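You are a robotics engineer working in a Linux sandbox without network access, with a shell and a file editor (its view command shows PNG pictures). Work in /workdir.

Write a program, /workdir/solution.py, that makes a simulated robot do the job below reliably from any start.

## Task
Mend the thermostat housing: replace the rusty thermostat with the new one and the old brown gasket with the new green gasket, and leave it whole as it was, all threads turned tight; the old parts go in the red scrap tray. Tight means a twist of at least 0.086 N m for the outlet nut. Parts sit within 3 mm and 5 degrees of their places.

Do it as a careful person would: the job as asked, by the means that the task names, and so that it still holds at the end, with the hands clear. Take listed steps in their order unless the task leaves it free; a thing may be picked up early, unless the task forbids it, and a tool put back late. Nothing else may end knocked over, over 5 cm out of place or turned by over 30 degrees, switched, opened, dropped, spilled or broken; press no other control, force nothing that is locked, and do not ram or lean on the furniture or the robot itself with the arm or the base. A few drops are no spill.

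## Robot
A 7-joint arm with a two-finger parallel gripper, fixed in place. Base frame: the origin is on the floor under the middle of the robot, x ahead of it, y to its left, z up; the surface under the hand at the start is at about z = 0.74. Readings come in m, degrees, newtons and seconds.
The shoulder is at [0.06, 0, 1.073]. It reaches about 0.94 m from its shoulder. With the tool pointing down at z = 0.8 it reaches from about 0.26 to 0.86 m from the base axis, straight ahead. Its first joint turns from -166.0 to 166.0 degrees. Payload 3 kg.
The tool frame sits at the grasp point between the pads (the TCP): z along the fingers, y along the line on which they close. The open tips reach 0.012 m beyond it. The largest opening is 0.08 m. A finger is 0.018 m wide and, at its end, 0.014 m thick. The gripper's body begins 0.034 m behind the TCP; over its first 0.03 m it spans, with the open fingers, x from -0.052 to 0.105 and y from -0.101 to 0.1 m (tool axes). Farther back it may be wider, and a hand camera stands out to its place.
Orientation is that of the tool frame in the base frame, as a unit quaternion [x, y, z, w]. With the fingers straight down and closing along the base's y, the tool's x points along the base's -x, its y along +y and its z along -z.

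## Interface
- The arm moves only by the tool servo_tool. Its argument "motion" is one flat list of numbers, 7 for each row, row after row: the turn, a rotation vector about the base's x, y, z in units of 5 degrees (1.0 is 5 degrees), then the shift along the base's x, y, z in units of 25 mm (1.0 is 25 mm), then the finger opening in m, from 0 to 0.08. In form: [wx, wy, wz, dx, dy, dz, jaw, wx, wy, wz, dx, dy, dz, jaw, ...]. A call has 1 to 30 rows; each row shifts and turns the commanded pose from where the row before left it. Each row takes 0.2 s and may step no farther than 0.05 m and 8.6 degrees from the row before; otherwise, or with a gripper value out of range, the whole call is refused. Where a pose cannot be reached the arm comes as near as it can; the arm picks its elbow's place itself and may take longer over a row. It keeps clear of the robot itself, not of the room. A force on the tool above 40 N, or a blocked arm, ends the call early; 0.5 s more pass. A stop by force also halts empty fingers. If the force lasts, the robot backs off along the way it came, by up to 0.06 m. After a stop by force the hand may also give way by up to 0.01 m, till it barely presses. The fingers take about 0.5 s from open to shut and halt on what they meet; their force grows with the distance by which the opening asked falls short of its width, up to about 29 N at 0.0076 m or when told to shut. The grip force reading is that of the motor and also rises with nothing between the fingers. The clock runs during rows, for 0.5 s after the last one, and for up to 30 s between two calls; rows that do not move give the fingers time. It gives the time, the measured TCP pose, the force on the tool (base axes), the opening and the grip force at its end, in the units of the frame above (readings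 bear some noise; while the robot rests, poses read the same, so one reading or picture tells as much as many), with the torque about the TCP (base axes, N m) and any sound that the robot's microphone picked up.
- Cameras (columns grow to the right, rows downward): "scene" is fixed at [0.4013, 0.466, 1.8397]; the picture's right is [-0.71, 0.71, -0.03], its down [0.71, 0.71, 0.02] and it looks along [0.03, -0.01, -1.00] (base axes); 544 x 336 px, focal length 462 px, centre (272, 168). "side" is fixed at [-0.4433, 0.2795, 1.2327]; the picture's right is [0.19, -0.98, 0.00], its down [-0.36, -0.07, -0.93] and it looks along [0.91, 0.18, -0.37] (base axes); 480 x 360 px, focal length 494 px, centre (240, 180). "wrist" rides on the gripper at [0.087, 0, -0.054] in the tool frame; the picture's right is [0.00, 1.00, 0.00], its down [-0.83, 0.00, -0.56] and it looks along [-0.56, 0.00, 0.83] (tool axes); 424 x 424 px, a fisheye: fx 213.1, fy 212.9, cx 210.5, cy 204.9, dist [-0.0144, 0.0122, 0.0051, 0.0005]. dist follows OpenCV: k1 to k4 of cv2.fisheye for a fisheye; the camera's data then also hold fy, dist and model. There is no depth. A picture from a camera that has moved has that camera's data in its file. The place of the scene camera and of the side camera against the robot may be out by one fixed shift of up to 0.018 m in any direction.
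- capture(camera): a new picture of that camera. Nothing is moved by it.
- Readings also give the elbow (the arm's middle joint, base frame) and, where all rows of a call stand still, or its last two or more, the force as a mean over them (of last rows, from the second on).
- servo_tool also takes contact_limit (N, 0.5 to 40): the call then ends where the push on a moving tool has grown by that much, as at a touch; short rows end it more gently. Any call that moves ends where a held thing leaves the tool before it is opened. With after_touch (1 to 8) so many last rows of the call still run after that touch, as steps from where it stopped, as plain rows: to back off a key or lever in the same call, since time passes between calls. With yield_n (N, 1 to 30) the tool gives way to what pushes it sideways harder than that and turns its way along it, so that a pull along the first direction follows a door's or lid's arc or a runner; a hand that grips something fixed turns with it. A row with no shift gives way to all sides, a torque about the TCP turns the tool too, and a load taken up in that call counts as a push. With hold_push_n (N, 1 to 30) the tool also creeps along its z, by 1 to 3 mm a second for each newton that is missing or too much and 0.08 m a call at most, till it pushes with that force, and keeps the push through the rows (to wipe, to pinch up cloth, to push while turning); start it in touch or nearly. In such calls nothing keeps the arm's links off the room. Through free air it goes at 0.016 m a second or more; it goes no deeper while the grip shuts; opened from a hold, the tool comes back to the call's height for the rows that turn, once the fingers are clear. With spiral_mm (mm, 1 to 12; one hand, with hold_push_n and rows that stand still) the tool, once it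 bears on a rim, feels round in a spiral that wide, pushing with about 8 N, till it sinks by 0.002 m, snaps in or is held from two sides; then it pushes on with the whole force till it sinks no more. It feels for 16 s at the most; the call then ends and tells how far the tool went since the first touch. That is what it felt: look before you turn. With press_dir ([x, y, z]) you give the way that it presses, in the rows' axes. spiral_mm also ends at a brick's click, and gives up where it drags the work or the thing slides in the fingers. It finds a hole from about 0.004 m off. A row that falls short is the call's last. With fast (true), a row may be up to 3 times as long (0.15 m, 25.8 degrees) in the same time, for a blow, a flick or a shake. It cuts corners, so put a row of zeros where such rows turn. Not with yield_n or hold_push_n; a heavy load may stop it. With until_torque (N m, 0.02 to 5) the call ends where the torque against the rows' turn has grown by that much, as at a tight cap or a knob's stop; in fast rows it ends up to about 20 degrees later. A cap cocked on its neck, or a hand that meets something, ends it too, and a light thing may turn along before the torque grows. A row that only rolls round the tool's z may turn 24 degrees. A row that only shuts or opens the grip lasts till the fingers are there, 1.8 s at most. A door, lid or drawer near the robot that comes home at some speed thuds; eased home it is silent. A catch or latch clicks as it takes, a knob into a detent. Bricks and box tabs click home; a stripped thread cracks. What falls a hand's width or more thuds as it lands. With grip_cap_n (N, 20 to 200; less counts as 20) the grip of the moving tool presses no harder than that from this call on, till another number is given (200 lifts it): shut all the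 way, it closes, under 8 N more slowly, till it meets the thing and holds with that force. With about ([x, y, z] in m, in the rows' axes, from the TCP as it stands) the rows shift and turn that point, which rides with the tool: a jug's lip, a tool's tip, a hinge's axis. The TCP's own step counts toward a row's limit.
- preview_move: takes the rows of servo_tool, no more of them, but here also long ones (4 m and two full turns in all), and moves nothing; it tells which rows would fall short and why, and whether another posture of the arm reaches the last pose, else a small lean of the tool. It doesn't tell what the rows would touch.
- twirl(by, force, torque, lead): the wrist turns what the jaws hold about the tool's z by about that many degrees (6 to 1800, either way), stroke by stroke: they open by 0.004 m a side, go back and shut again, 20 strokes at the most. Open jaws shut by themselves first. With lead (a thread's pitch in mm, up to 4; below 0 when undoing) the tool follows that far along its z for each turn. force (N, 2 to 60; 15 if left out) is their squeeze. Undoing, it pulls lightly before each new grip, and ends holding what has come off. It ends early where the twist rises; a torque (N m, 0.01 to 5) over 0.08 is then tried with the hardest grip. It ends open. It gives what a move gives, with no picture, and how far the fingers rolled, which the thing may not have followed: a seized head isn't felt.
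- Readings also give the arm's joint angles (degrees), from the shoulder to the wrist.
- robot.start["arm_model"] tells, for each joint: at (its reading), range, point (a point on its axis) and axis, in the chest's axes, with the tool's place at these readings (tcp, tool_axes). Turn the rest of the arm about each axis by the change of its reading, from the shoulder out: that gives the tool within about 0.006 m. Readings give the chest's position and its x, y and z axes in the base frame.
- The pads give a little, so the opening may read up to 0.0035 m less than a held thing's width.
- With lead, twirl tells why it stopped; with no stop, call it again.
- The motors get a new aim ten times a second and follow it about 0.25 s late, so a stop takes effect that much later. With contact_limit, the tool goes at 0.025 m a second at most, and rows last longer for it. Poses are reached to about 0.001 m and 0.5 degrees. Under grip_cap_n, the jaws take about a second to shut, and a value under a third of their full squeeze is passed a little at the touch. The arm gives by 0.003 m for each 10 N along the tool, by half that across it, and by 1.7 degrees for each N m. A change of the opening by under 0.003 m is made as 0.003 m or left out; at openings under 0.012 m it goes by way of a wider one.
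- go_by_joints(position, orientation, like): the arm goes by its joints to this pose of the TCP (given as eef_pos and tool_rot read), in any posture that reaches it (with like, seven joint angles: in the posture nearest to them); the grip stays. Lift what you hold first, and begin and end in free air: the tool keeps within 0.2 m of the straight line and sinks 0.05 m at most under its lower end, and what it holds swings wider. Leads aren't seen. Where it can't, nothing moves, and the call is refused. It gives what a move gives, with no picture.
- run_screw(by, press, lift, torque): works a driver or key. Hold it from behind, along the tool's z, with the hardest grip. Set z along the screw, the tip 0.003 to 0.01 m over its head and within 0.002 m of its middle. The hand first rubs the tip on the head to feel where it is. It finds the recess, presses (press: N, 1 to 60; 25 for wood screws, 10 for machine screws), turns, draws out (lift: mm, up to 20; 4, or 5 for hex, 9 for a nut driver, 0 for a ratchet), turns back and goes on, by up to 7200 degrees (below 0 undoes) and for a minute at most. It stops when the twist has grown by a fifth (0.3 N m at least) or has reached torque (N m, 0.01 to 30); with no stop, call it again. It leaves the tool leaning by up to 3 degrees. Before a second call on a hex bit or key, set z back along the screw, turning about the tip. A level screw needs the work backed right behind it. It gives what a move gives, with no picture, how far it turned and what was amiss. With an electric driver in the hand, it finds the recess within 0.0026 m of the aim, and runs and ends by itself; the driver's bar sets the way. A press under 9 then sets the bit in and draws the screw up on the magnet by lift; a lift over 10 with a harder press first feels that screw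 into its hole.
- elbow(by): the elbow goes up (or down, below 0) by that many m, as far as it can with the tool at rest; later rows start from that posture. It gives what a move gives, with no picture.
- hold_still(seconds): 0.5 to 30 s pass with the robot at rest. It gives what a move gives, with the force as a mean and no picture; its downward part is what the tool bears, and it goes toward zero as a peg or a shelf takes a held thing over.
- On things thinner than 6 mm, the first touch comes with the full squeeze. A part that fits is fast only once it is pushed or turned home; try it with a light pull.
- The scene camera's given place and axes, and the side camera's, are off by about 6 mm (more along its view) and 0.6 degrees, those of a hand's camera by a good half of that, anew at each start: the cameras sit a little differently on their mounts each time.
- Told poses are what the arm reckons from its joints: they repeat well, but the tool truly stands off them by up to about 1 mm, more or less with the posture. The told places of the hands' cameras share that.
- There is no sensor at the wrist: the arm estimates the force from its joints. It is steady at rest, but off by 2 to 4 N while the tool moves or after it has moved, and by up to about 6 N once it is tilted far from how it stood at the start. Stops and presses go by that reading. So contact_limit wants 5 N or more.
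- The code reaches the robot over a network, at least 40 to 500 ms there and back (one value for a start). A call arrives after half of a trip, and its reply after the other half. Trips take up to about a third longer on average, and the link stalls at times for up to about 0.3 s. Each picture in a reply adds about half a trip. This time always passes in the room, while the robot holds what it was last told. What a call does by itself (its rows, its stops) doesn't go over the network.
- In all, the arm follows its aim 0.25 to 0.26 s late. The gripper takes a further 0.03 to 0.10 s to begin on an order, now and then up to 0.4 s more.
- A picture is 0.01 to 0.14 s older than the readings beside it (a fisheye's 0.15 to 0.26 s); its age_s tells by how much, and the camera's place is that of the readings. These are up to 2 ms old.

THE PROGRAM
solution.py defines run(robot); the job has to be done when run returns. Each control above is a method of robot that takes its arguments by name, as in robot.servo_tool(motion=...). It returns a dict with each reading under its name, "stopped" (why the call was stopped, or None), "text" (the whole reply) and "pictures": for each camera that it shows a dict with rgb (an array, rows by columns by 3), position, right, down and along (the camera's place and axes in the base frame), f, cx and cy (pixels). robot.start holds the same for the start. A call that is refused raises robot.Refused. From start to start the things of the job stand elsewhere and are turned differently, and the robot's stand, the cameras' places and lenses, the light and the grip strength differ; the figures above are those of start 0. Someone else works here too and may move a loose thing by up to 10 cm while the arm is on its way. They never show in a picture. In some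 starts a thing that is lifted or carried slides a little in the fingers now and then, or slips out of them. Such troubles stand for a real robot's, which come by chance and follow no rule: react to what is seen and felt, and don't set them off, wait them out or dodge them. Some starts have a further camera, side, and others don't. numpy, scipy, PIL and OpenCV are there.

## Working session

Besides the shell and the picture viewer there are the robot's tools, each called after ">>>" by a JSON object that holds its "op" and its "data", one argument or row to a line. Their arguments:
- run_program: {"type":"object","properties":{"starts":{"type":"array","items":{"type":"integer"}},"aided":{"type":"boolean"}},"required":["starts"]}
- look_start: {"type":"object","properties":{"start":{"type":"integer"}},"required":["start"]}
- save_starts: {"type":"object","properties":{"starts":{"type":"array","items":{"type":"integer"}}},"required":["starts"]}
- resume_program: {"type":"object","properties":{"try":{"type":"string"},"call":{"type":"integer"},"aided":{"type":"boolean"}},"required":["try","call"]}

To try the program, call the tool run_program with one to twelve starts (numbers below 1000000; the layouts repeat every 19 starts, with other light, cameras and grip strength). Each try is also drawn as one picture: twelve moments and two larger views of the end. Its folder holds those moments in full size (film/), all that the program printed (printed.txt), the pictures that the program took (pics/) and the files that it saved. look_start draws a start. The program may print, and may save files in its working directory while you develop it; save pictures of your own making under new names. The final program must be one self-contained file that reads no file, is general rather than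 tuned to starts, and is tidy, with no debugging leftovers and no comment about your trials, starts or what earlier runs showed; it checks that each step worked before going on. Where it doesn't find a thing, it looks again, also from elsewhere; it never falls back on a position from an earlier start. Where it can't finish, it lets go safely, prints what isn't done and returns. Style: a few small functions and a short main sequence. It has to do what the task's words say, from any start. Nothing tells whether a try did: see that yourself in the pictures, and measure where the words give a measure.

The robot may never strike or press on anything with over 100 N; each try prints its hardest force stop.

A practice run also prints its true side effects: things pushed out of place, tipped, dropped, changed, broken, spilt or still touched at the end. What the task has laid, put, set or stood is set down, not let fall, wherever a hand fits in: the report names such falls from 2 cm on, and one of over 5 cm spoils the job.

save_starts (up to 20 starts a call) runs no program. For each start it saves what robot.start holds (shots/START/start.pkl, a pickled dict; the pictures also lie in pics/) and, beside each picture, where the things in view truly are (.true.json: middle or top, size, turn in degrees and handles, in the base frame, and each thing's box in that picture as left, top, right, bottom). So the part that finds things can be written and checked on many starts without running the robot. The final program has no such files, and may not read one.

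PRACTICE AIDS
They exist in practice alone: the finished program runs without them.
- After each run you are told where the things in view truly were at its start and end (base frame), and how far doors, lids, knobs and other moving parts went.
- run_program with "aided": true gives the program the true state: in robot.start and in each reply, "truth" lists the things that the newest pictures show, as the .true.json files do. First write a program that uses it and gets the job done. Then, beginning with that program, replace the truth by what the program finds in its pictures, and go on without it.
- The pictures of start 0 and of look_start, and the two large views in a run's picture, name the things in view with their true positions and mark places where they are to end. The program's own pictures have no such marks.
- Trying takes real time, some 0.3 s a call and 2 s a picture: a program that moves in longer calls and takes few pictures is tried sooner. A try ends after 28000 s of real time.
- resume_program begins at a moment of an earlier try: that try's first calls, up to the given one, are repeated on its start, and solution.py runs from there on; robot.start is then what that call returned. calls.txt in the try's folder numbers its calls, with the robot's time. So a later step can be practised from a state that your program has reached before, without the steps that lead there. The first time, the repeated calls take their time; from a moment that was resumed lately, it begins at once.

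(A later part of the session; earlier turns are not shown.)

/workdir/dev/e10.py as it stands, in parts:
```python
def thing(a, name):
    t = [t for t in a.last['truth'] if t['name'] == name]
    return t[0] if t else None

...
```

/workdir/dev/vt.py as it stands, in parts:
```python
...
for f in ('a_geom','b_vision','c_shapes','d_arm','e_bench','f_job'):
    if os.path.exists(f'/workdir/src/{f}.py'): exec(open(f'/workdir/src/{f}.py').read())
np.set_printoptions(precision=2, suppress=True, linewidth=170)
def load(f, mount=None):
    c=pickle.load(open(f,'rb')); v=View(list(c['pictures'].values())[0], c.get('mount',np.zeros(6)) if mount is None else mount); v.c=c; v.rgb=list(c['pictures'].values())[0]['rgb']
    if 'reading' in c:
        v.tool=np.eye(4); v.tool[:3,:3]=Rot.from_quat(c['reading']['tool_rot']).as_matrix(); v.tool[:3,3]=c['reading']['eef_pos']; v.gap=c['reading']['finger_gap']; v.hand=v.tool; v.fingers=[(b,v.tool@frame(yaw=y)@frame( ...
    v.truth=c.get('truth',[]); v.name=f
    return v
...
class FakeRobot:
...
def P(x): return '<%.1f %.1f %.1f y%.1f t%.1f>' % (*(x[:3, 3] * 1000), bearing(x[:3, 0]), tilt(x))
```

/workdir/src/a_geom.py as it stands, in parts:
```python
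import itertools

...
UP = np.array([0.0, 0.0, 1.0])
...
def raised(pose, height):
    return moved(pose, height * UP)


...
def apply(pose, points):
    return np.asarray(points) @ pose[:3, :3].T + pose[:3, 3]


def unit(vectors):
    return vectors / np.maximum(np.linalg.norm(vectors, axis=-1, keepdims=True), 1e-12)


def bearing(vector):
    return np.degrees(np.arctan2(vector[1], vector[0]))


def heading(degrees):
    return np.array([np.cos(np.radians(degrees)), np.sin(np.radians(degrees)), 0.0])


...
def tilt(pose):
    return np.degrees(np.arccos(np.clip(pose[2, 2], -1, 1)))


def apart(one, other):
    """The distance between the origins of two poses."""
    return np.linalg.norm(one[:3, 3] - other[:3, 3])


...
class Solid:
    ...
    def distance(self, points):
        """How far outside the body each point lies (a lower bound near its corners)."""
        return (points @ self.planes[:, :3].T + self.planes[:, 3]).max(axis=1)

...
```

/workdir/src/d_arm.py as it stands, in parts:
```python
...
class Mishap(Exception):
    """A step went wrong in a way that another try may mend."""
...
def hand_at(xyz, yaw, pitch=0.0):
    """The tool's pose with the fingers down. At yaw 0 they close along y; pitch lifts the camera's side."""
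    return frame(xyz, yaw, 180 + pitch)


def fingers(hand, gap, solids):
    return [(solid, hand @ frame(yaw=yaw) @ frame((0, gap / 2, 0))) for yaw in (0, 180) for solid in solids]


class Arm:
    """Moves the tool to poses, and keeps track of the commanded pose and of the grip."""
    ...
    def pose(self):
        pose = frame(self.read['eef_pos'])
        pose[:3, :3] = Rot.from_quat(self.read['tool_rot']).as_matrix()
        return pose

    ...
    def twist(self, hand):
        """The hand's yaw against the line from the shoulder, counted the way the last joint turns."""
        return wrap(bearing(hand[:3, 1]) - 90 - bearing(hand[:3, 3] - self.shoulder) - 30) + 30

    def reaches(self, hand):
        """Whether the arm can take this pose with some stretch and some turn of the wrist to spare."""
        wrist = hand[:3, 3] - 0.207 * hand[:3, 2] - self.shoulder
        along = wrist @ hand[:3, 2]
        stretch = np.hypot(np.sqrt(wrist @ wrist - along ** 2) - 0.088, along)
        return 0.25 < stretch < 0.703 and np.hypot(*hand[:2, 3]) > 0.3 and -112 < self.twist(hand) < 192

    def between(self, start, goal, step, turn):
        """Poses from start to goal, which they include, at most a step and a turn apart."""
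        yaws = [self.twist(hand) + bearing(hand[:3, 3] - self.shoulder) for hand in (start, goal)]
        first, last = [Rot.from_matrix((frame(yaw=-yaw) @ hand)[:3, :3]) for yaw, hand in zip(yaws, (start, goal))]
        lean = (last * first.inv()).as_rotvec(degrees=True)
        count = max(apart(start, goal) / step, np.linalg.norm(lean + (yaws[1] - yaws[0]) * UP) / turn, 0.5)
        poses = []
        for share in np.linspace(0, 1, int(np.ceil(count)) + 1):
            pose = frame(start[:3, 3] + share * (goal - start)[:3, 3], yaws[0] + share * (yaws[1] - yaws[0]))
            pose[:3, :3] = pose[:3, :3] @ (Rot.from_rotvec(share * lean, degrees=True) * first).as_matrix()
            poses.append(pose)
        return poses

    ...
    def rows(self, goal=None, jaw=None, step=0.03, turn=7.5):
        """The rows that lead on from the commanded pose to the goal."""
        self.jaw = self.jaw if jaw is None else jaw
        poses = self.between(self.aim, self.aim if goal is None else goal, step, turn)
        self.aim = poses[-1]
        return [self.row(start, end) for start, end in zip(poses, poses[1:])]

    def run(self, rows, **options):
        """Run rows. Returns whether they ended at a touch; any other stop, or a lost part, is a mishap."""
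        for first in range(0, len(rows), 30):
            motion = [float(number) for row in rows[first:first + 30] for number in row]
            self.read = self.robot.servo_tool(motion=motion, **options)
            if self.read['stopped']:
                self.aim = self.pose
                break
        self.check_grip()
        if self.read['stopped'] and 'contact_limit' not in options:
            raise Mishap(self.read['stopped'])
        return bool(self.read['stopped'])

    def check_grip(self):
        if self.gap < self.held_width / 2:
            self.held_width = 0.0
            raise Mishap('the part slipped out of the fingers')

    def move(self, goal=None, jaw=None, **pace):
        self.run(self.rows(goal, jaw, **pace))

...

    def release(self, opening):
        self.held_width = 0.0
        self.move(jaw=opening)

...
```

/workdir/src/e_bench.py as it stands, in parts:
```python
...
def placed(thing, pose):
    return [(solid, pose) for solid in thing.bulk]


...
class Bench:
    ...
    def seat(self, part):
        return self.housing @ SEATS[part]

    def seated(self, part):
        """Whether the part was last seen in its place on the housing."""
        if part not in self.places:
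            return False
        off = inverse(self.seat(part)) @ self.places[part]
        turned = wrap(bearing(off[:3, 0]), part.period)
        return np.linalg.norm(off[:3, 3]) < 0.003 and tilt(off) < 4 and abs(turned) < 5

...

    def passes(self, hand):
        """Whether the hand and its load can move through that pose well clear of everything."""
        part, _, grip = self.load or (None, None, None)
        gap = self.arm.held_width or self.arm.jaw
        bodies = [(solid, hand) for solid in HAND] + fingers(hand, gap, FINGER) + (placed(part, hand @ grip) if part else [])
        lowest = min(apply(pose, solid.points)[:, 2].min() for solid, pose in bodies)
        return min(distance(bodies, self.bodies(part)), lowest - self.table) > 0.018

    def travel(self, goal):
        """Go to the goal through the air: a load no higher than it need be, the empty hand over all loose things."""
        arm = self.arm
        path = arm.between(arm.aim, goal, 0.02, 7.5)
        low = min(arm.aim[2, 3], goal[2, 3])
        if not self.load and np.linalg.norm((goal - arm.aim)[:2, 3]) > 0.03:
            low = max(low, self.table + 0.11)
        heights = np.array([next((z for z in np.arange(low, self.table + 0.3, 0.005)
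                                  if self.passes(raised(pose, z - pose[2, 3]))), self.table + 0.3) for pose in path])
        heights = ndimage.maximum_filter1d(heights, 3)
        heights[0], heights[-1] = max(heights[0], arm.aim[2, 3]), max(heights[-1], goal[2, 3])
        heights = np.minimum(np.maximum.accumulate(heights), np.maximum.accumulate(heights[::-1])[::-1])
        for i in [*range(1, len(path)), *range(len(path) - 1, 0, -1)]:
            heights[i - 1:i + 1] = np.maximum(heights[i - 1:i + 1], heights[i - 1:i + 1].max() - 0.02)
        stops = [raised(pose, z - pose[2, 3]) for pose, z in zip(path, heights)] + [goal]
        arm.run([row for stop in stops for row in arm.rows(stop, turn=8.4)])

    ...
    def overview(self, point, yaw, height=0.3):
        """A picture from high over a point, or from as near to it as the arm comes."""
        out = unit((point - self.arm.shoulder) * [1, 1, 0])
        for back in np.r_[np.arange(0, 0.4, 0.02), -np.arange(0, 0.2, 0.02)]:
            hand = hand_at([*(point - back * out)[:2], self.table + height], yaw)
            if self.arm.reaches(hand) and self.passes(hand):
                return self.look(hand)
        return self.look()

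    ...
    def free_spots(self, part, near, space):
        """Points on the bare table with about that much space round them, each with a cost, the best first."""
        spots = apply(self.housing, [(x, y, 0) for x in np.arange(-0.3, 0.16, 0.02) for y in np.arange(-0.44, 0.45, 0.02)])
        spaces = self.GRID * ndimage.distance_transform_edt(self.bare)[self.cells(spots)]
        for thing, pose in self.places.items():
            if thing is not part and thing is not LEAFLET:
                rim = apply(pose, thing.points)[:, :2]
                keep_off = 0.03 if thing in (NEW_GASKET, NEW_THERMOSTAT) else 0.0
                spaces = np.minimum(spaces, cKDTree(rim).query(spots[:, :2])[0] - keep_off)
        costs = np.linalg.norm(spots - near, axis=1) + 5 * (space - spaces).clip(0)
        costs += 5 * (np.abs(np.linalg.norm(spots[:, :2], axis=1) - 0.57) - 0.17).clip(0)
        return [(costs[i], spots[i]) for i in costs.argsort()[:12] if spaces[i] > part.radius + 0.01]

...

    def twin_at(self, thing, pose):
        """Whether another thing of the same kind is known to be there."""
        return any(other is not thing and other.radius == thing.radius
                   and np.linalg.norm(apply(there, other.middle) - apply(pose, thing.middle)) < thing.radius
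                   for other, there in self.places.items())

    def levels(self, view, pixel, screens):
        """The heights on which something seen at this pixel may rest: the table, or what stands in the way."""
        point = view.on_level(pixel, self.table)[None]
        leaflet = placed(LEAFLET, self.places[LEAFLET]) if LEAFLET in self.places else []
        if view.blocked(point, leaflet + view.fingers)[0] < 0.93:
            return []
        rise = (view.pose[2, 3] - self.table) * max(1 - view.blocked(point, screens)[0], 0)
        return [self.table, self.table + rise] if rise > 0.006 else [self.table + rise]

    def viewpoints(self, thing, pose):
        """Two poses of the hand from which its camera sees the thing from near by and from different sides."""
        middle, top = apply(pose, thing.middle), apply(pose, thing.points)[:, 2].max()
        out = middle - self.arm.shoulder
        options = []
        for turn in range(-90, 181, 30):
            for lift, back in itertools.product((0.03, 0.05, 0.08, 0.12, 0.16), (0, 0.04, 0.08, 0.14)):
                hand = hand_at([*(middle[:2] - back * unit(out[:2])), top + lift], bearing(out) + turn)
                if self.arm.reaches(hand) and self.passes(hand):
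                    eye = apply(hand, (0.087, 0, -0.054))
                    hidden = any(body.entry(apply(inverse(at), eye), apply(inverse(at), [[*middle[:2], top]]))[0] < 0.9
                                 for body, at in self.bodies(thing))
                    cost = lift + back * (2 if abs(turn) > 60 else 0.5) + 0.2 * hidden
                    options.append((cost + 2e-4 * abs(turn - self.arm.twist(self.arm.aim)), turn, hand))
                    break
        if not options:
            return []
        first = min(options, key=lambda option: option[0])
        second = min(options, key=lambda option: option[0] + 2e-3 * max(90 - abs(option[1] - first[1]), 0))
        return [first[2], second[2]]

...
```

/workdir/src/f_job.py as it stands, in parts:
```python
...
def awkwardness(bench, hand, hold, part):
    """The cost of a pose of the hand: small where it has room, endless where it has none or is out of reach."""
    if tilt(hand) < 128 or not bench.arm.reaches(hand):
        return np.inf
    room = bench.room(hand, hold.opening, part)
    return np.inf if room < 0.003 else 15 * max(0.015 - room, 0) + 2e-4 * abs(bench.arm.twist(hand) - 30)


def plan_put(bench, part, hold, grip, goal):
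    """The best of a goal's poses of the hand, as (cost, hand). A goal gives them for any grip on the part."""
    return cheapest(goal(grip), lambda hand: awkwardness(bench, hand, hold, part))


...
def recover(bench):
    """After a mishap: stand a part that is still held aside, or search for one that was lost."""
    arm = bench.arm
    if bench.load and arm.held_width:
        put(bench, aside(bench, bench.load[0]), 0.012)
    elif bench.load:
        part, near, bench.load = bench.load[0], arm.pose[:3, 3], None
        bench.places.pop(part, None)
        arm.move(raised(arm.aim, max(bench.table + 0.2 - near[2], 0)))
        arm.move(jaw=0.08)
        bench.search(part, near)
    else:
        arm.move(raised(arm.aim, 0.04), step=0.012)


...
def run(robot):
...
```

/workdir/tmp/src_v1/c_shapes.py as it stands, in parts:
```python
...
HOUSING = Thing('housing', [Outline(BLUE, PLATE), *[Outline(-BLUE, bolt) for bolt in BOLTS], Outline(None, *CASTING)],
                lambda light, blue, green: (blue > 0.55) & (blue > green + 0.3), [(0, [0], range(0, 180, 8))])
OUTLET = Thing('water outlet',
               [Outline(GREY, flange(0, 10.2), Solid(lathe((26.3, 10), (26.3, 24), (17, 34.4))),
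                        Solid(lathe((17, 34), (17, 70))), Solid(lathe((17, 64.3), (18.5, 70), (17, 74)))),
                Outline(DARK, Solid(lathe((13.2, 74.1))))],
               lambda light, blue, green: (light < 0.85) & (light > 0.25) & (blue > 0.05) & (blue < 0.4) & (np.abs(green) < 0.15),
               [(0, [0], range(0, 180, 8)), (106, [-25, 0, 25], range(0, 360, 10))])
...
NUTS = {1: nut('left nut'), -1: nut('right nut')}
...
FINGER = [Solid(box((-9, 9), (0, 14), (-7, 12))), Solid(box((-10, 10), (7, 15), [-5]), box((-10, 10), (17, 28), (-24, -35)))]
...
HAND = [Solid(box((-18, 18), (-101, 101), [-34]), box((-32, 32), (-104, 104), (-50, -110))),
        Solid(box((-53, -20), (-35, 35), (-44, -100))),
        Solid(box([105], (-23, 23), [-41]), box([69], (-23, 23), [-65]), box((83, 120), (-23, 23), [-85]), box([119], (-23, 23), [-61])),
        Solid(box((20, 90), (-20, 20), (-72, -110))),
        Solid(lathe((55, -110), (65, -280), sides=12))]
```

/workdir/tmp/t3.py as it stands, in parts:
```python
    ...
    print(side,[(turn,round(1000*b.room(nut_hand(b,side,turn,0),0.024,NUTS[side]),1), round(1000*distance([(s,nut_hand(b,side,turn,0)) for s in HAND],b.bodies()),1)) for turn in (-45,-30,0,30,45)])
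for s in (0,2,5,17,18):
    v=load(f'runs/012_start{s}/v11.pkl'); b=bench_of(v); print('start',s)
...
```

```bash
cd /workdir; cat > tmp/t4.py <<'E'
exec(open('dev/vt.py').read())
for i in range(0,30):
    v=load(f'runs/013_start18/v{i}.pkl'); r=v.c['reading']; b=Arm(FakeRobot(r))
    print(i,v.c['call'],P(v.tool),'tw %.0f'%b.twist(v.tool),r['joint angles'],r['elbow'])
print(r.keys()); print(FakeRobot().start['arm_model'])
E
python tmp/t4.py; grep "out of reach" runs/013_start*/log.txt | cut -c1-330 | head
```

```text
0 3 <564.7 -53.1 1039.8 y174.3 t179.7> tw 0 [19.4, -5.3, -25.1, 129.0, -2.4, 55.9, 1.5] [0.1142, -0.0181, 1.395]
1 7 <560.1 -52.3 1039.7 y-179.9 t179.7> tw 6 [19.6, -6.1, -25.1, 129.9, -2.9, 55.8, -3.9] [0.1101, -0.019, 1.395]
2 10 <579.2 167.1 1039.6 y-179.9 t179.8> tw -18 [29.2, 1.5, -11.5, 121.6, 0.6, 56.9, 17.3] [0.1462, 0.029, 1.3871]
3 13 <581.8 -302.9 1039.8 y-179.9 t179.7> tw 30 [4.7, 13.9, -37.5, 108.5, 9.8, 61.0, -36.8] [0.2029, -0.0391, 1.364]
4 16 <629.5 -23.1 929.8 y105.3 t170.1> tw -72 [43.4, 18.7, -44.5, 124.6, 5.5, 39.2, 71.2] [0.2142, 0.0661, 1.354]
5 19 <629.1 -52.5 929.6 y-179.7 t179.7> tw 6 [21.6, 16.3, -27.4, 121.9, 11.1, 43.9, -13.3] [0.2219, 0.0231, 1.356]
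6 22 <629.1 -82.3 930.0 y-89.9 t164.9> tw 98 [2.0, 17.2, -14.2, 117.8, 24.5, 51.5, -118.3] [0.2311, -0.014, 1.351]
7 25 <629.8 -52.6 929.8 y-14.9 t179.7> tw 170 [1.3, 14.8, -6.7, 121.6, 2.1, 44.0, -171.8] [0.2199, -0.0061, 1.3581]
8 29 <588.6 -1.8 863.8 y150.0 t179.8> tw -30 [28.8, 18.6, -28.0, 131.5, 16.2, 32.9, 18.4] [0.2271, 0.0479, 1.349]
9 32 <589.3 -1.7 863.3 y-29.9 t179.8> tw 150 [6.9, 16.5, -6.8, 131.7, 3.3, 31.9, -152.5] [0.2279, 0.0109, 1.3529]
10 131 <470.0 -49.9 777.2 y-149.4 t164.9> tw 37 [29.2, 23.3, -30.4, 143.8, 8.3, 29.3, -38.5] [0.246, 0.057, 1.3351]
11 141 <469.8 -49.9 781.5 y-156.8 t179.8> tw 30 [16.3, 18.6, -17.6, 151.0, 25.9, 12.3, -49.0] [0.235, 0.0251, 1.347]
12 144 <469.6 -50.1 781.5 y-37.0 t179.7> tw 150 [-6.5, 17.2, -0.2, 151.9, 1.5, 11.1, -151.2] [0.231, -0.0199, 1.3512]
13 148 <590.8 -95.0 863.8 y-129.9 t179.7> tw 60 [-2.4, 17.8, -7.5, 129.7, 4.6, 32.7, -63.5] [0.2341, -0.0178, 1.3491]
14 151 <492.7 -77.2 864.1 y140.0 t179.9> tw -30 [10.7, 5.4, -20.1, 149.0, 4.0, 26.1, 27.1] [0.1702, -0.0081, 1.3799]
15 250 <429.3 29.9 777.3 y-149.6 t164.9> tw 26 [-4.1, 20.1, 17.3, 145.8, 121.4, -1.2, -140.5] [0.2438, 0.011, 1.343]
16 263 <429.4 30.0 781.3 y-145.4 t179.7> tw 30 [-31.7, 37.9, 47.3, 133.1, 123.1, -32.7, -153.4] [0.2951, -0.0741, 1.288]
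17 266 <429.5 30.0 781.8 y124.8 t179.9> tw -60 [-14.0, 31.3, 25.4, 128.7, 149.3, -25.6, -88.6] [0.2899, -0.021, 1.304]
18 270 <443.8 23.8 847.1 y124.5 t179.5> tw -59 [-15.2, 23.4, 23.0, 126.1, 163.7, -32.7, -104.6] [0.2569, -0.0199, 1.333]
19 273 <442.7 24.4 846.4 y-145.9 t179.5> tw 30 [-16.3, 23.9, 24.3, 126.0, 163.2, -33.1, -193.8] [0.2581, -0.0229, 1.3321]
20 276 <442.9 24.4 848.9 y-168.4 t179.1> tw 8 [-15.6, 23.1, 23.1, 126.3, 164.7, -32.7, -172.9] [0.255, -0.0211, 1.3338]
21 279 <441.1 24.0 847.7 y-127.4 t178.8> tw 49 [-19.8, 23.4, 28.3, 127.3, 160.7, -32.3, -209.9] [0.2541, -0.028, 1.3339]
22 282 <340.3 79.8 752.2 y118.3 t179.0> tw -78 [12.7, 26.7, 11.7, 143.1, 149.6, -12.3, -65.3] [0.2649, 0.0629, 1.3189]
23 285 <341.1 81.4 752.2 y58.4 t179.1> tw -138 [9.9, 27.4, 14.1, 142.3, 149.3, -13.6, -5.8] [0.27, 0.0571, 1.3172]
24 288 <362.9 39.0 888.7 y102.0 t178.8> tw -85 [-38.3, 10.0, 51.5, 141.9, 163.2, -32.9, -75.1] [0.1829, -0.0151, 1.375]
25 291 <368.6 94.1 890.3 y102.4 t178.2> tw -94 [-23.6, 10.9, 46.3, 139.3, 163.1, -33.0, -66.2] [0.19, 0.0081, 1.3731]
26 294 <368.6 -160.5 892.8 y102.2 t176.6> tw -50 [-65.9, 12.6, 43.5, 135.7, 163.3, -32.7, -111.7] [0.164, -0.0929, 1.3682]
27 297 <389.2 -120.0 894.8 y150.8 t175.7> tw -9 [-67.1, 14.1, 51.1, 135.4, 163.4, -32.8, -154.3] [0.169, -0.092, 1.367]
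28 300 <389.2 129.4 894.6 y-179.4 t175.7> tw -21 [-24.2, 14.2, 50.8, 135.3, 161.2, -32.8, -139.8] [0.203, 0.0059, 1.3671]
29 304 <388.9 129.2 891.8 y111.2 t175.1> tw -90 [0.3, 11.6, 27.8, 134.8, 162.9, -32.9, -69.7] [0.1951, 0.039, 1.3681]
dict_keys(['stopped', 'text', 'clock', 'eef_pos', 'tool_rot', 'wrist_force', 'mean force', 'moment', 'finger_gap', 'grasp_force', 'joint angles', 'elbow', 'chest position', 'chest axes', 'truth'])
{'at': [52.62, -19.16, 0.57, 133.49, 0.26, 65.61, 53.04], 'range': [[-164.0, 164.0], [-99.0, 99.0], [-164.0, 164.0], [6.0, 174.0], [-164.0, 164.0], [-33.0, 179.0], [-209.0, 119.0]], 'point': [[0.06, 0.0, 0.0], [0.06, 0.0, 0.0], [-0.0029, -0.0824, 0.2985], [0.0437, -0.02, 0.3256], [0.2741, 0.2871, 0.2425], [0.2741, 0.2871, 0.2425], [0.3269, 0.3576, 0.1356]], 'axis': [[0.0, 0.0, 1.0], [-0.7947, 0.607, 0.0], [-0.1992, -0.2608, 0.9446], [-0.8004, 0.5995, -0.0033], [0.5474, 0.7285, -0.412], [-0.7992, 0.601, 0.0009], [-0.0001, 0.0014, -1.0]], 'slides': [False, False, False, False, False, False, False], 'tcp': [0.3269, 0.3577, 0.0356], 'tool_axes': [[-1.0, -0.0003, 0.0001], [-0.0003, 1.0, 0.0014], [-0.0001, 0.0014, -1.0]]}
runs/013_start18/log.txt: 268  463.1      stop:  [0.4438, 0.0238, 0.8471] F [-0.3, 1.8, 0.1] gap 0.0801 out of reach, approached as far as the arm can: row 5 (row 5: joint 5, 6 at its end (1 is at the shoulder); short by 0.018 m and 1.0 degrees)
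runs/013_start18/log.txt: 274  472.8      stop:  [0.4428, 0.0245, 0.8489] F [0.4, 0.9, -0.8] gap 0.0801 out of reach, approached as far as the arm can: row 5 (row 5: joint 5, 6 at its end (1 is at the shoulder); short by 0.022 m and 8.0 degrees)
runs/013_start18/log.txt: 277  476.3      stop:  [0.441, 0.0241, 0.8476] F [1.8, 0.9, 0.3] gap 0.0801 out of reach, approached as far as the arm can: row 7 (row 7: joint 6, 7 at its end (1 is at the shoulder); short by 0.002 m and 4.0 degrees)
runs/013_start18/log.txt: 286  495.2      stop:  [0.3628, 0.0388, 0.8888] F [1.1, 0.9, -1.2] gap 0.0801 out of reach, approached as far as the arm can: row 10 (row 10: joint 5, 6 at its end (1 is at the shoulder); short by 0.019 m and 5.0 degrees)
runs/013_start18/log.txt: 289  498.2      stop:  [0.3686, 0.0941, 0.8903] F [-0.2, -0.2, -1.1] gap 0.0801 out of reach, approached as far as the arm can: row 5 (row 5: joint 5, 6 at its end (1 is at the shoulder); short by 0.018 m and 1.0 degrees)
runs/013_start18/log.txt: 292  503.2      stop:  [0.3685, -0.1606, 0.8928] F [0.0, 2.1, -0.8] gap 0.0801 out of reach, approached as far as the arm can: row 15 (row 15: joint 5, 6 at its end (1 is at the shoulder); short by 0.02 m and 1.0 degrees)
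runs/013_start18/log.txt: 295  513.6      stop:  [0.389, -0.1199, 0.8949] F [-0.7, 1.9, -0.4] gap 0.0801 out of reach, approached as far as the arm can: row 8 (row 8: joint 5, 6 at its end (1 is at the shoulder); short by 0.004 m and 4.0 degrees)
runs/013_start18/log.txt: 301  522.8      stop:  [0.3887, 0.1293, 0.892] F [0.5, 0.5, 0.4] gap 0.0801 out of reach, approached as far as the arm can: row 10 (row 10: joint 5, 6 at its end (1 is at the shoulder); short by 0.002 m and 4.0 degrees)
runs/013_start18/log.txt: 308  538.7      stop:  [0.1871, -0.126, 0.8924] F [0.9, -0.3, -0.1] gap 0.0801 out of reach, approached as far as the arm can: row 4 (row 4: the arm would meet the robot's body; short by 0.015 m and 0.0 degrees)
runs/013_start18/log.txt: 311  541.1      stop:  [0.1872, -0.1261, 0.8924] F [1.0, -0.3, -0.1] gap 0.0801 out of reach, approached as far as the arm can: row 2 (row 2: the arm would meet the robot's body; short by 0.02 m and 0.0 degrees)
```

```bash
cd /workdir; cat > dev/ed.py <<'E'
def sub(f,a,b,n=1):
    f='/workdir/'+f
    s=open(f).read(); assert s.count(a)>=1,(f,a); open(f,'w').write(s.replace(a,b) if n==0 else s.replace(a,b,n))
def between(f,a,b,new):
    f='/workdir/'+f
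    s=open(f).read(); i=s.index(a); j=s.index(b,i+1) if b else len(s); open(f,'w').write(s[:i]+new+s[j:])
A,B,C,D,E,F=['src/'+x for x in ('a_geom.py','b_vision.py','c_shapes.py','d_arm.py','e_bench.py','f_job.py')]
E
python - <<'EOF'
exec(open('dev/ed.py').read())
between(D,"    def reaches(self, hand):","    def between(",'''    def posture(self, hand):
        """For a pose of the hand: the distance from shoulder to wrist, and the wrist's bend in degrees."""
        flange = hand[:3, 3] - 0.207 * hand[:3, 2] - self.shoulder
        along = flange @ hand[:3, 2]
        across = np.sqrt(flange @ flange - along ** 2) - 0.088
        stretch = np.hypot(across, along)
        forearm = np.arccos(min((0.0476 + stretch ** 2) / (0.7856 * stretch), 1))
        return stretch, np.degrees(np.arctan2(across, along) - forearm) - 12.1

    def strain(self, hand):
        """The cost of a pose: small unless the arm nears its full stretch, a straight wrist or the end of its twist."""
        (stretch, bend), twist = self.posture(hand), self.twist(hand)
        if not (0.22 < stretch < 0.703 and bend > 9 and -112 < twist < 192 and np.hypot(*hand[:2, 3]) > 0.3):
            return np.inf
        return 0.008 * max(22 - bend, 0) + 2e-4 * abs(twist - 30)

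''')
between(D,"    def run(self, rows","    def check_grip",'''    def run(self, rows, **options):
        """Run rows. Returns whether they ended at a touch; any other stop, or a lost part, is a mishap."""
        for first in range(0, len(rows), 30):
            motion = [float(number) for row in rows[first:first + 30] for number in row]
            self.read = self.robot.servo_tool(motion=motion, **options)
            short = 'out of reach' in self.read['text']
            if short or self.read['stopped']:
                self.aim = self.pose
                break
        self.check_grip()
        if short or self.read['stopped'] and 'contact_limit' not in options:
            raise Mishap(self.read['stopped'] or 'the arm fell short of its goal')
        return bool(self.read['stopped'])

''')
sub(D,"    def release(self, opening):",'''    def unwind(self, height):
        """If the wrist has turned over, go by the joints to that height in the usual posture."""
        joints, out = self.read['joint angles'], bearing(self.pose[:3, 3] - self.shoulder)
        if abs(joints[4]) > 110 or joints[5] < 0:
            hand = hand_at(0.5 * heading(out) + height * UP, out)
            self.read = self.robot.go_by_joints(position=hand[:3, 3].tolist(), like=[out, -15, 0, 135, 0, 55, 0],
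                                                orientation=Rot.from_matrix(hand[:3, :3]).as_quat().tolist())
            self.aim = self.pose

    def release(self, opening):''')
sub(E,"self.arm.reaches(hand) and self.passes(hand)","self.arm.strain(hand) < np.inf and self.passes(hand)",0)
between(E,"    def passes(self, hand):","    def travel(",'''    def passes(self, hand):
        """Whether the hand and its load can move through that pose well clear of everything."""
        part, _, grip = self.load or (None, None, None)
        bodies = [(solid, hand) for solid in HAND] + fingers(hand, self.arm.held_width or self.arm.jaw, FINGER)
        others = self.bodies(part)
        if part:
            bodies += placed(part, hand @ grip)
        elif HOUSING in self.places and not self.seated(OUTLET):
            others += placed(OUTLET, raised(self.seat(OUTLET), 0.005))
        lowest = min(apply(pose, solid.points)[:, 2].min() for solid, pose in bodies)
        return self.arm.posture(hand)[1] > 9 and min(distance(bodies, others), lowest - self.table) > 0.018

''')
sub(E,"middle, top = apply(pose, thing.middle), apply(pose, thing.points)[:, 2].max()","middle, top = apply(pose, thing.middle), apply(pose, thing.points)[:, 2].max()\n        low = max(top, self.table + 0.065)")
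sub(E,"unit(out[:2])), top + lift]","unit(out[:2])), low + lift]")
between(E,"    def twin_at(","    def levels(",'''    def twin_at(self, thing, pose):
        """Whether the thing is a nut and the other nut is known to be there."""
        return thing in NUTS.values() and any(apart(self.places[other], pose) < 0.012 for other in NUTS.values()
                                              if other is not thing and other in self.places)

''')
sub(E,"(np.abs(np.linalg.norm(spots[:, :2], axis=1) - 0.57) - 0.17).clip(0)","(np.abs(np.linalg.norm((spots - self.arm.shoulder)[:, :2], axis=1) - 0.59) - 0.13).clip(0)")
between(F,"    if tilt(hand) < 128","def plan_put",'''    strain = bench.arm.strain(hand)
    if strain == np.inf or tilt(hand) < 128:
        return np.inf
    room = bench.room(hand, hold.opening, part)
    return np.inf if room < 0.003 else strain + 15 * max(0.015 - room, 0)


''')
sub(F,'''        arm.move(raised(arm.aim, 0.04), step=0.012)
''','''        with contextlib.suppress(Mishap):
            arm.move(raised(arm.aim, max(bench.table + 0.2 - arm.aim[2, 3], 0.02)), step=0.02)
        arm.unwind(bench.table + 0.3)
''')
sub(A,"import itertools","import contextlib\nimport itertools")
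EOF
cat > tmp/t4.py <<'E'
exec(open('dev/vt.py').read())
for i in range(0,16):
    v=load(f'runs/013_start18/v{i}.pkl'); r=v.c['reading']; b=Arm(FakeRobot(r))
    print(i,np.round(b.posture(v.tool),3),r['joint angles'][4:6])
print(v.c['reading']['text'])
E
python tmp/t4.py; sed -i 's/^for s in (0,2,5,17,18)/for s in (0,18)/' tmp/t3.py; python tmp/t3.py | cut -c1-150; dev/build.sh
```

```text
0 [ 0.46 55.92] [-2.4, 55.9]
1 [ 0.45 55.81] [-2.9, 55.8]
2 [ 0.49 56.88] [0.6, 56.9]
3 [ 0.55 60.33] [9.8, 61.0]
4 [ 0.47 39.07] [5.5, 39.2]
5 [ 0.49 43.26] [11.1, 43.9]
6 [ 0.5  47.92] [24.5, 51.5]
7 [ 0.49 43.98] [2.1, 44.0]
8 [ 0.44 31.82] [16.2, 32.9]
9 [ 0.44 31.78] [3.3, 31.9]
10 [ 0.38 29.01] [8.3, 29.3]
11 [ 0.34 10.63] [25.9, 12.3]
12 [ 0.34 11.01] [1.5, 11.1]
13 [ 0.45 32.57] [4.6, 32.7]
14 [ 0.35 25.92] [4.0, 26.1]
15 [  0.26 -16.58] [121.4, -1.2]
clock: 441.0
eef_pos: [0.4293, 0.0299, 0.7773]
tool_rot: [-0.26, 0.957, 0.034, 0.127]
wrist_force: [1.1, 1.5, 0.8]
mean force: [1.11, 1.45, 0.79]
moment: [-0.27, 0.11, 0.0]
finger_gap: 0.0124
grasp_force: 32.5
joint angles: [-4.1, 20.1, 17.3, 145.8, 121.4, -1.2, -140.5]
elbow: [0.2438, 0.011, 1.343]
chest position: [-0.0, 0.0001, 1.073]
chest axes: [[1.0, 0.0, 0.0], [0.0, 1.0, 0.0], [0.0, 0.0, 1.0]]
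[(np.float64(0.74), '<508.6 558.0 739.3 y82.2 t2.2>'), (np.float64(0.73), '<508.6 558.0 739.3 y82.1 t2.2>'), (np.float64(0.72), '<508.6 557.8 739.4 y8
1 [(-45, np.float64(7.6), np.float64(7.6)), (-30, np.float64(14.5), np.float64(14.5)), (0, np.float64(17.6), np.float64(18.5)), (30, np.float64(14.5),
-1 [(-45, np.float64(4.4), np.float64(4.4)), (-30, np.float64(7.2), np.float64(7.2)), (0, np.float64(9.0), np.float64(9.0)), (30, np.float64(7.2), np.
start 0
  nut 0.14 <453.5 283.8 759.2 y-120.0 t165.0> <-160.0 -120.0 0.0 y15.0 t0.0>
  nut 0.2 <256.0 481.1 759.2 y30.0 t165.0> <-160.0 160.0 0.0 y165.0 t0.0>
  outlet cost 0.30 pick <481.0 480.4 871.3 y-135.0 t180.0> tw -4 w 0.034 put <113.3 508.6 798.3 y-60.0 t180.0> tw 36 part in H <-240.0 280.0 0.0 y75.0
  og cost 0.04 pick <441.7 441.1 827.8 y135.0 t180.0> tw -94 w 0.0024 put <284.3 693.8 762.9 y-120.0 t180.0> tw -12 part in H <-2.4 343.7 5.1 y105.0 t
  ot cost 0.16 pick <481.0 480.4 831.3 y-45.0 t180.0> tw 86 w 0.0115 put <320.0 666.6 795.4 y-90.0 t180.0> tw 21 part in H <17.9 245.5 4.1 y45.0 t0.0>
  new thermostat cost 0.05 pick <334.9 357.6 793.2 y-50.5 t165.0> tw 77 w 0.0115 put <479.9 481.5 833.2 y-45.0 t165.0> tw 86 part in H <-0.0 0.0 40.0 
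  new gasket cost 0.03 pick <672.5 163.9 757.8 y-150.0 t180.0> tw 15 w 0.0024 put <441.7 441.1 827.8 y135.0 t180.0> tw -94 part in H <0.0 -0.0 70.0 y-
  water outlet cost 0.01 pick <113.3 508.6 798.3 y-60.0 t180.0> tw 36 w 0.034 put <481.0 480.4 871.3 y-135.0 t180.0> tw -4 part in H <0.0 -0.0 73.0 y-
  nut cost 0.05 pick <453.5 283.8 759.2 y-120.0 t165.0> tw 24 w 0.012400000000000001 put <442.7 517.6 849.9 y-15.0 t165.0> tw 112 part in H <0.0 52.0 
  nut cost 0.08 pick <256.0 481.1 759.2 y30.0 t165.0> tw 142 w 0.012400000000000001 put <519.3 443.3 849.9 y-15.0 t165.0> tw 121 part in H <0.0 -52.0 
start 18
  nut 0.14 <490.8 -149.8 757.2 y180.0 t165.0> <-140.0 -100.0 0.0 y0.2 t0.0>
  nut 0.25 <469.0 -251.3 757.2 y-90.0 t165.0> <-160.0 -200.0 0.0 y90.2 t0.0>
  outlet cost 0.40 pick <629.6 -50.2 869.2 y179.8 t180.0> tw 5 w 0.034 put <368.8 -349.5 796.2 y150.0 t180.0> tw 19 part in H <-260.0 -300.0 0.0 y-29.
  og cost 0.03 pick <574.0 -50.0 825.7 y89.8 t180.0> tw -85 w 0.0024 put <653.0 244.4 760.2 y-150.0 t180.0> tw 8 part in H <-5.2 342.7 4.5 y120.2 t0.0
  ot cost 0.16 pick <629.6 -50.2 829.2 y-90.2 t180.0> tw 95 w 0.0115 put <612.0 195.6 796.2 y-120.0 t180.0> tw 41 part in H <-18.2 245.7 7.0 y60.2 t0.
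  new thermostat cost 0.02 pick <796.9 -265.1 789.2 y-140.0 t180.0> tw 60 w 0.0115 put <629.6 -50.2 829.2 y-90.2 t180.0> tw 95 part in H <0.0 -0.0 40.
  new gasket cost 0.04 pick <542.7 -534.4 755.7 y48.6 t180.0> tw -83 w 0.0024 put <574.0 -50.0 825.7 y-90.2 t180.0> tw 95 part in H <0.0 0.0 70.0 y0.0
  water outlet cost 0.04 pick <370.1 -350.3 796.0 y150.0 t165.0> tw 18 w 0.034 put <631.1 -50.2 869.0 y179.8 t165.0> tw 5 part in H <-0.0 -0.0 73.0 y0
  nut cost 0.05 pick <490.8 -149.8 757.2 y-180.0 t165.0> tw 19 w 0.012400000000000001 put <628.9 3.2 847.9 y-60.2 t165.0> tw 120 part in H <0.0 52.0 9
  nut cost 0.09 pick <469.0 -251.3 757.2 y-90.0 t165.0> tw 122 w 0.012400000000000001 put <630.2 -103.5 847.9 y-60.2 t165.0> tw 130 part in H <0.0 -52
1481 solution.py
```

>>> {"op": "run_program", "data": {
  "starts": [0,2,5,18],
  "aided": true
}}

```text
start 0: the program ran to its end; ended at 1364 s after 909 calls; force stops 0; side effects: none; picture: runs/014_start0/film.png
truly, at the start (base frame, m): new thermostat middle [0.335, 0.357, 0.765], turned 130.0 degrees; new green gasket middle [0.65, 0.204, 0.749], turned 30.0 degrees; water outlet middle [0.481, 0.481, 0.85], turned -45.0 degrees; outlet nut middle [0.444, 0.518, 0.829], turned -45.0 degrees; outlet nut middle [0.518, 0.444, 0.829], turned -45.0 degrees; rusty thermostat middle [0.481, 0.481, 0.805], turned -45.0 degrees; old brown gasket middle [0.473, 0.473, 0.819], turned -45.0 degrees; red scrap tray inside top [0.276, 0.686, 0.744], turned -45.0 degrees; thermostat rest middle [0.587, 0.318, 0.756], turned -45.0 degrees
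truly, at the end (base frame, m): new thermostat middle [0.48, 0.481, 0.805], turned 135.0 degrees; new green gasket middle [0.474, 0.474, 0.819], turned -45.0 degrees; water outlet middle [0.481, 0.48, 0.85], turned -45.0 degrees; outlet nut middle [0.444, 0.518, 0.829], turned 17.0 degrees; outlet nut middle [0.518, 0.444, 0.829], turned 17.0 degrees; rusty thermostat middle [0.323, 0.652, 0.769], turned -90.0 degrees; old brown gasket middle [0.246, 0.718, 0.753], turned 30.0 degrees; red scrap tray inside top [0.276, 0.686, 0.744], turned -45.0 degrees; thermostat rest middle [0.587, 0.318, 0.756], turned -45.0 degrees; leaflet middle [0.634, 0.681, 0.873], turned -33.0 degrees; red scrap tray middle [0.276, 0.686, 0.755], turned -45.0 degrees
The thermostat and the gasket are replaced, and both nuts are tight.

start 2: the program ran to its end; ended at 728 s after 397 calls; force stops 0; side effects: none; picture: runs/014_start2/film.png
truly, at the start (base frame, m): new thermostat middle [0.342, 0.596, 0.765], turned -6.0 degrees; new green gasket middle [0.572, 0.244, 0.749], turned -57.0 degrees; water outlet middle [0.481, 0.622, 0.85], turned -45.0 degrees; outlet nut middle [0.444, 0.659, 0.829], turned -45.0 degrees; outlet nut middle [0.518, 0.585, 0.829], turned -45.0 degrees; old brown gasket middle [0.473, 0.615, 0.819], turned -45.0 degrees; red scrap tray inside top [0.276, 0.827, 0.744], turned -45.0 degrees
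truly, at the end (base frame, m): new thermostat middle [0.342, 0.596, 0.765], turned -6.0 degrees; new green gasket middle [0.572, 0.244, 0.749], turned -57.0 degrees; water outlet middle [0.156, 0.636, 0.777], turned 29.0 degrees; outlet nut middle [0.382, 0.468, 0.746], turned -60.0 degrees; outlet nut middle [0.297, 0.466, 0.746], turned 30.0 degrees; rusty thermostat middle [0.193, 0.836, 0.767], turned -48.0 degrees; old brown gasket middle [0.277, 0.829, 0.753], turned 30.0 degrees; red scrap tray inside top [0.276, 0.828, 0.744], turned -45.0 degrees; red scrap tray middle [0.276, 0.828, 0.755], turned -45.0 degrees
Stopped: the rusty thermostat lies where the hand cannot take it. Not done: scrap the rusty thermostat; fit the new thermostat; fit the new gasket; fit the water outlet; fit and tighten the left nut; fit and tighten the right nut

start 5: the program ran to its end; ended at 1627 s after 912 calls; force stops 0; side effects: none; picture: runs/014_start5/film.png
truly, at the start (base frame, m): new thermostat middle [0.546, 0.48, 0.765], turned 52.0 degrees; new green gasket middle [0.726, 0.389, 0.749], turned 180.0 degrees; water outlet middle [0.41, 0.552, 0.85], turned -45.0 degrees; outlet nut middle [0.373, 0.588, 0.829], turned -45.0 degrees; outlet nut middle [0.447, 0.515, 0.829], turned -45.0 degrees; old brown gasket middle [0.403, 0.544, 0.819], turned -45.0 degrees; red scrap tray inside top [0.205, 0.757, 0.744], turned -45.0 degrees
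truly, at the end (base frame, m): new thermostat middle [0.41, 0.552, 0.805], turned 135.0 degrees; new green gasket middle [0.404, 0.544, 0.819], turned -45.0 degrees; water outlet middle [0.41, 0.551, 0.85], turned -45.0 degrees; outlet nut middle [0.373, 0.588, 0.829], turned 10.0 degrees; outlet nut middle [0.447, 0.515, 0.829], turned 11.0 degrees; rusty thermostat middle [0.224, 0.712, 0.769], turned -60.0 degrees; old brown gasket middle [0.175, 0.788, 0.753], turned 61.0 degrees; red scrap tray inside top [0.205, 0.757, 0.744], turned -45.0 degrees; thermostat rest middle [0.516, 0.389, 0.756], turned -45.0 degrees; leaflet middle [0.56, 0.757, 0.873], turned -29.0 degrees
The thermostat and the gasket are replaced, and both nuts are tight.

start 18: the program ran to its end; ended at 1401 s after 911 calls; force stops 0; side effects: none; picture: runs/014_start18/film.png
truly, at the start (base frame, m): new thermostat middle [0.797, -0.265, 0.765], turned -141.0 degrees; new green gasket middle [0.511, -0.503, 0.749], turned 48.0 degrees; water outlet middle [0.63, -0.05, 0.85], turned -90.0 degrees; outlet nut middle [0.63, 0.002, 0.829], turned -90.0 degrees; outlet nut middle [0.63, -0.102, 0.829], turned -90.0 degrees; old brown gasket middle [0.62, -0.05, 0.819], turned -90.0 degrees; red scrap tray inside top [0.63, 0.24, 0.744], turned -90.0 degrees
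truly, at the end (base frame, m): new thermostat middle [0.63, -0.05, 0.805], turned -90.0 degrees; new green gasket middle [0.62, -0.05, 0.819], turned -90.0 degrees; water outlet middle [0.63, -0.051, 0.85], turned -90.0 degrees; outlet nut middle [0.63, 0.002, 0.829], turned -33.0 degrees; outlet nut middle [0.63, -0.102, 0.829], turned -30.0 degrees; rusty thermostat middle [0.596, 0.219, 0.769], turned -120.0 degrees; old brown gasket middle [0.631, 0.284, 0.753], turned 30.0 degrees; red scrap tray inside top [0.63, 0.24, 0.744], turned -90.0 degrees; thermostat rest middle [0.59, -0.24, 0.756], turned -90.0 degrees; red scrap tray middle [0.63, 0.24, 0.755], turned -90.0 degrees
The thermostat and the gasket are replaced, and both nuts are tight.
```

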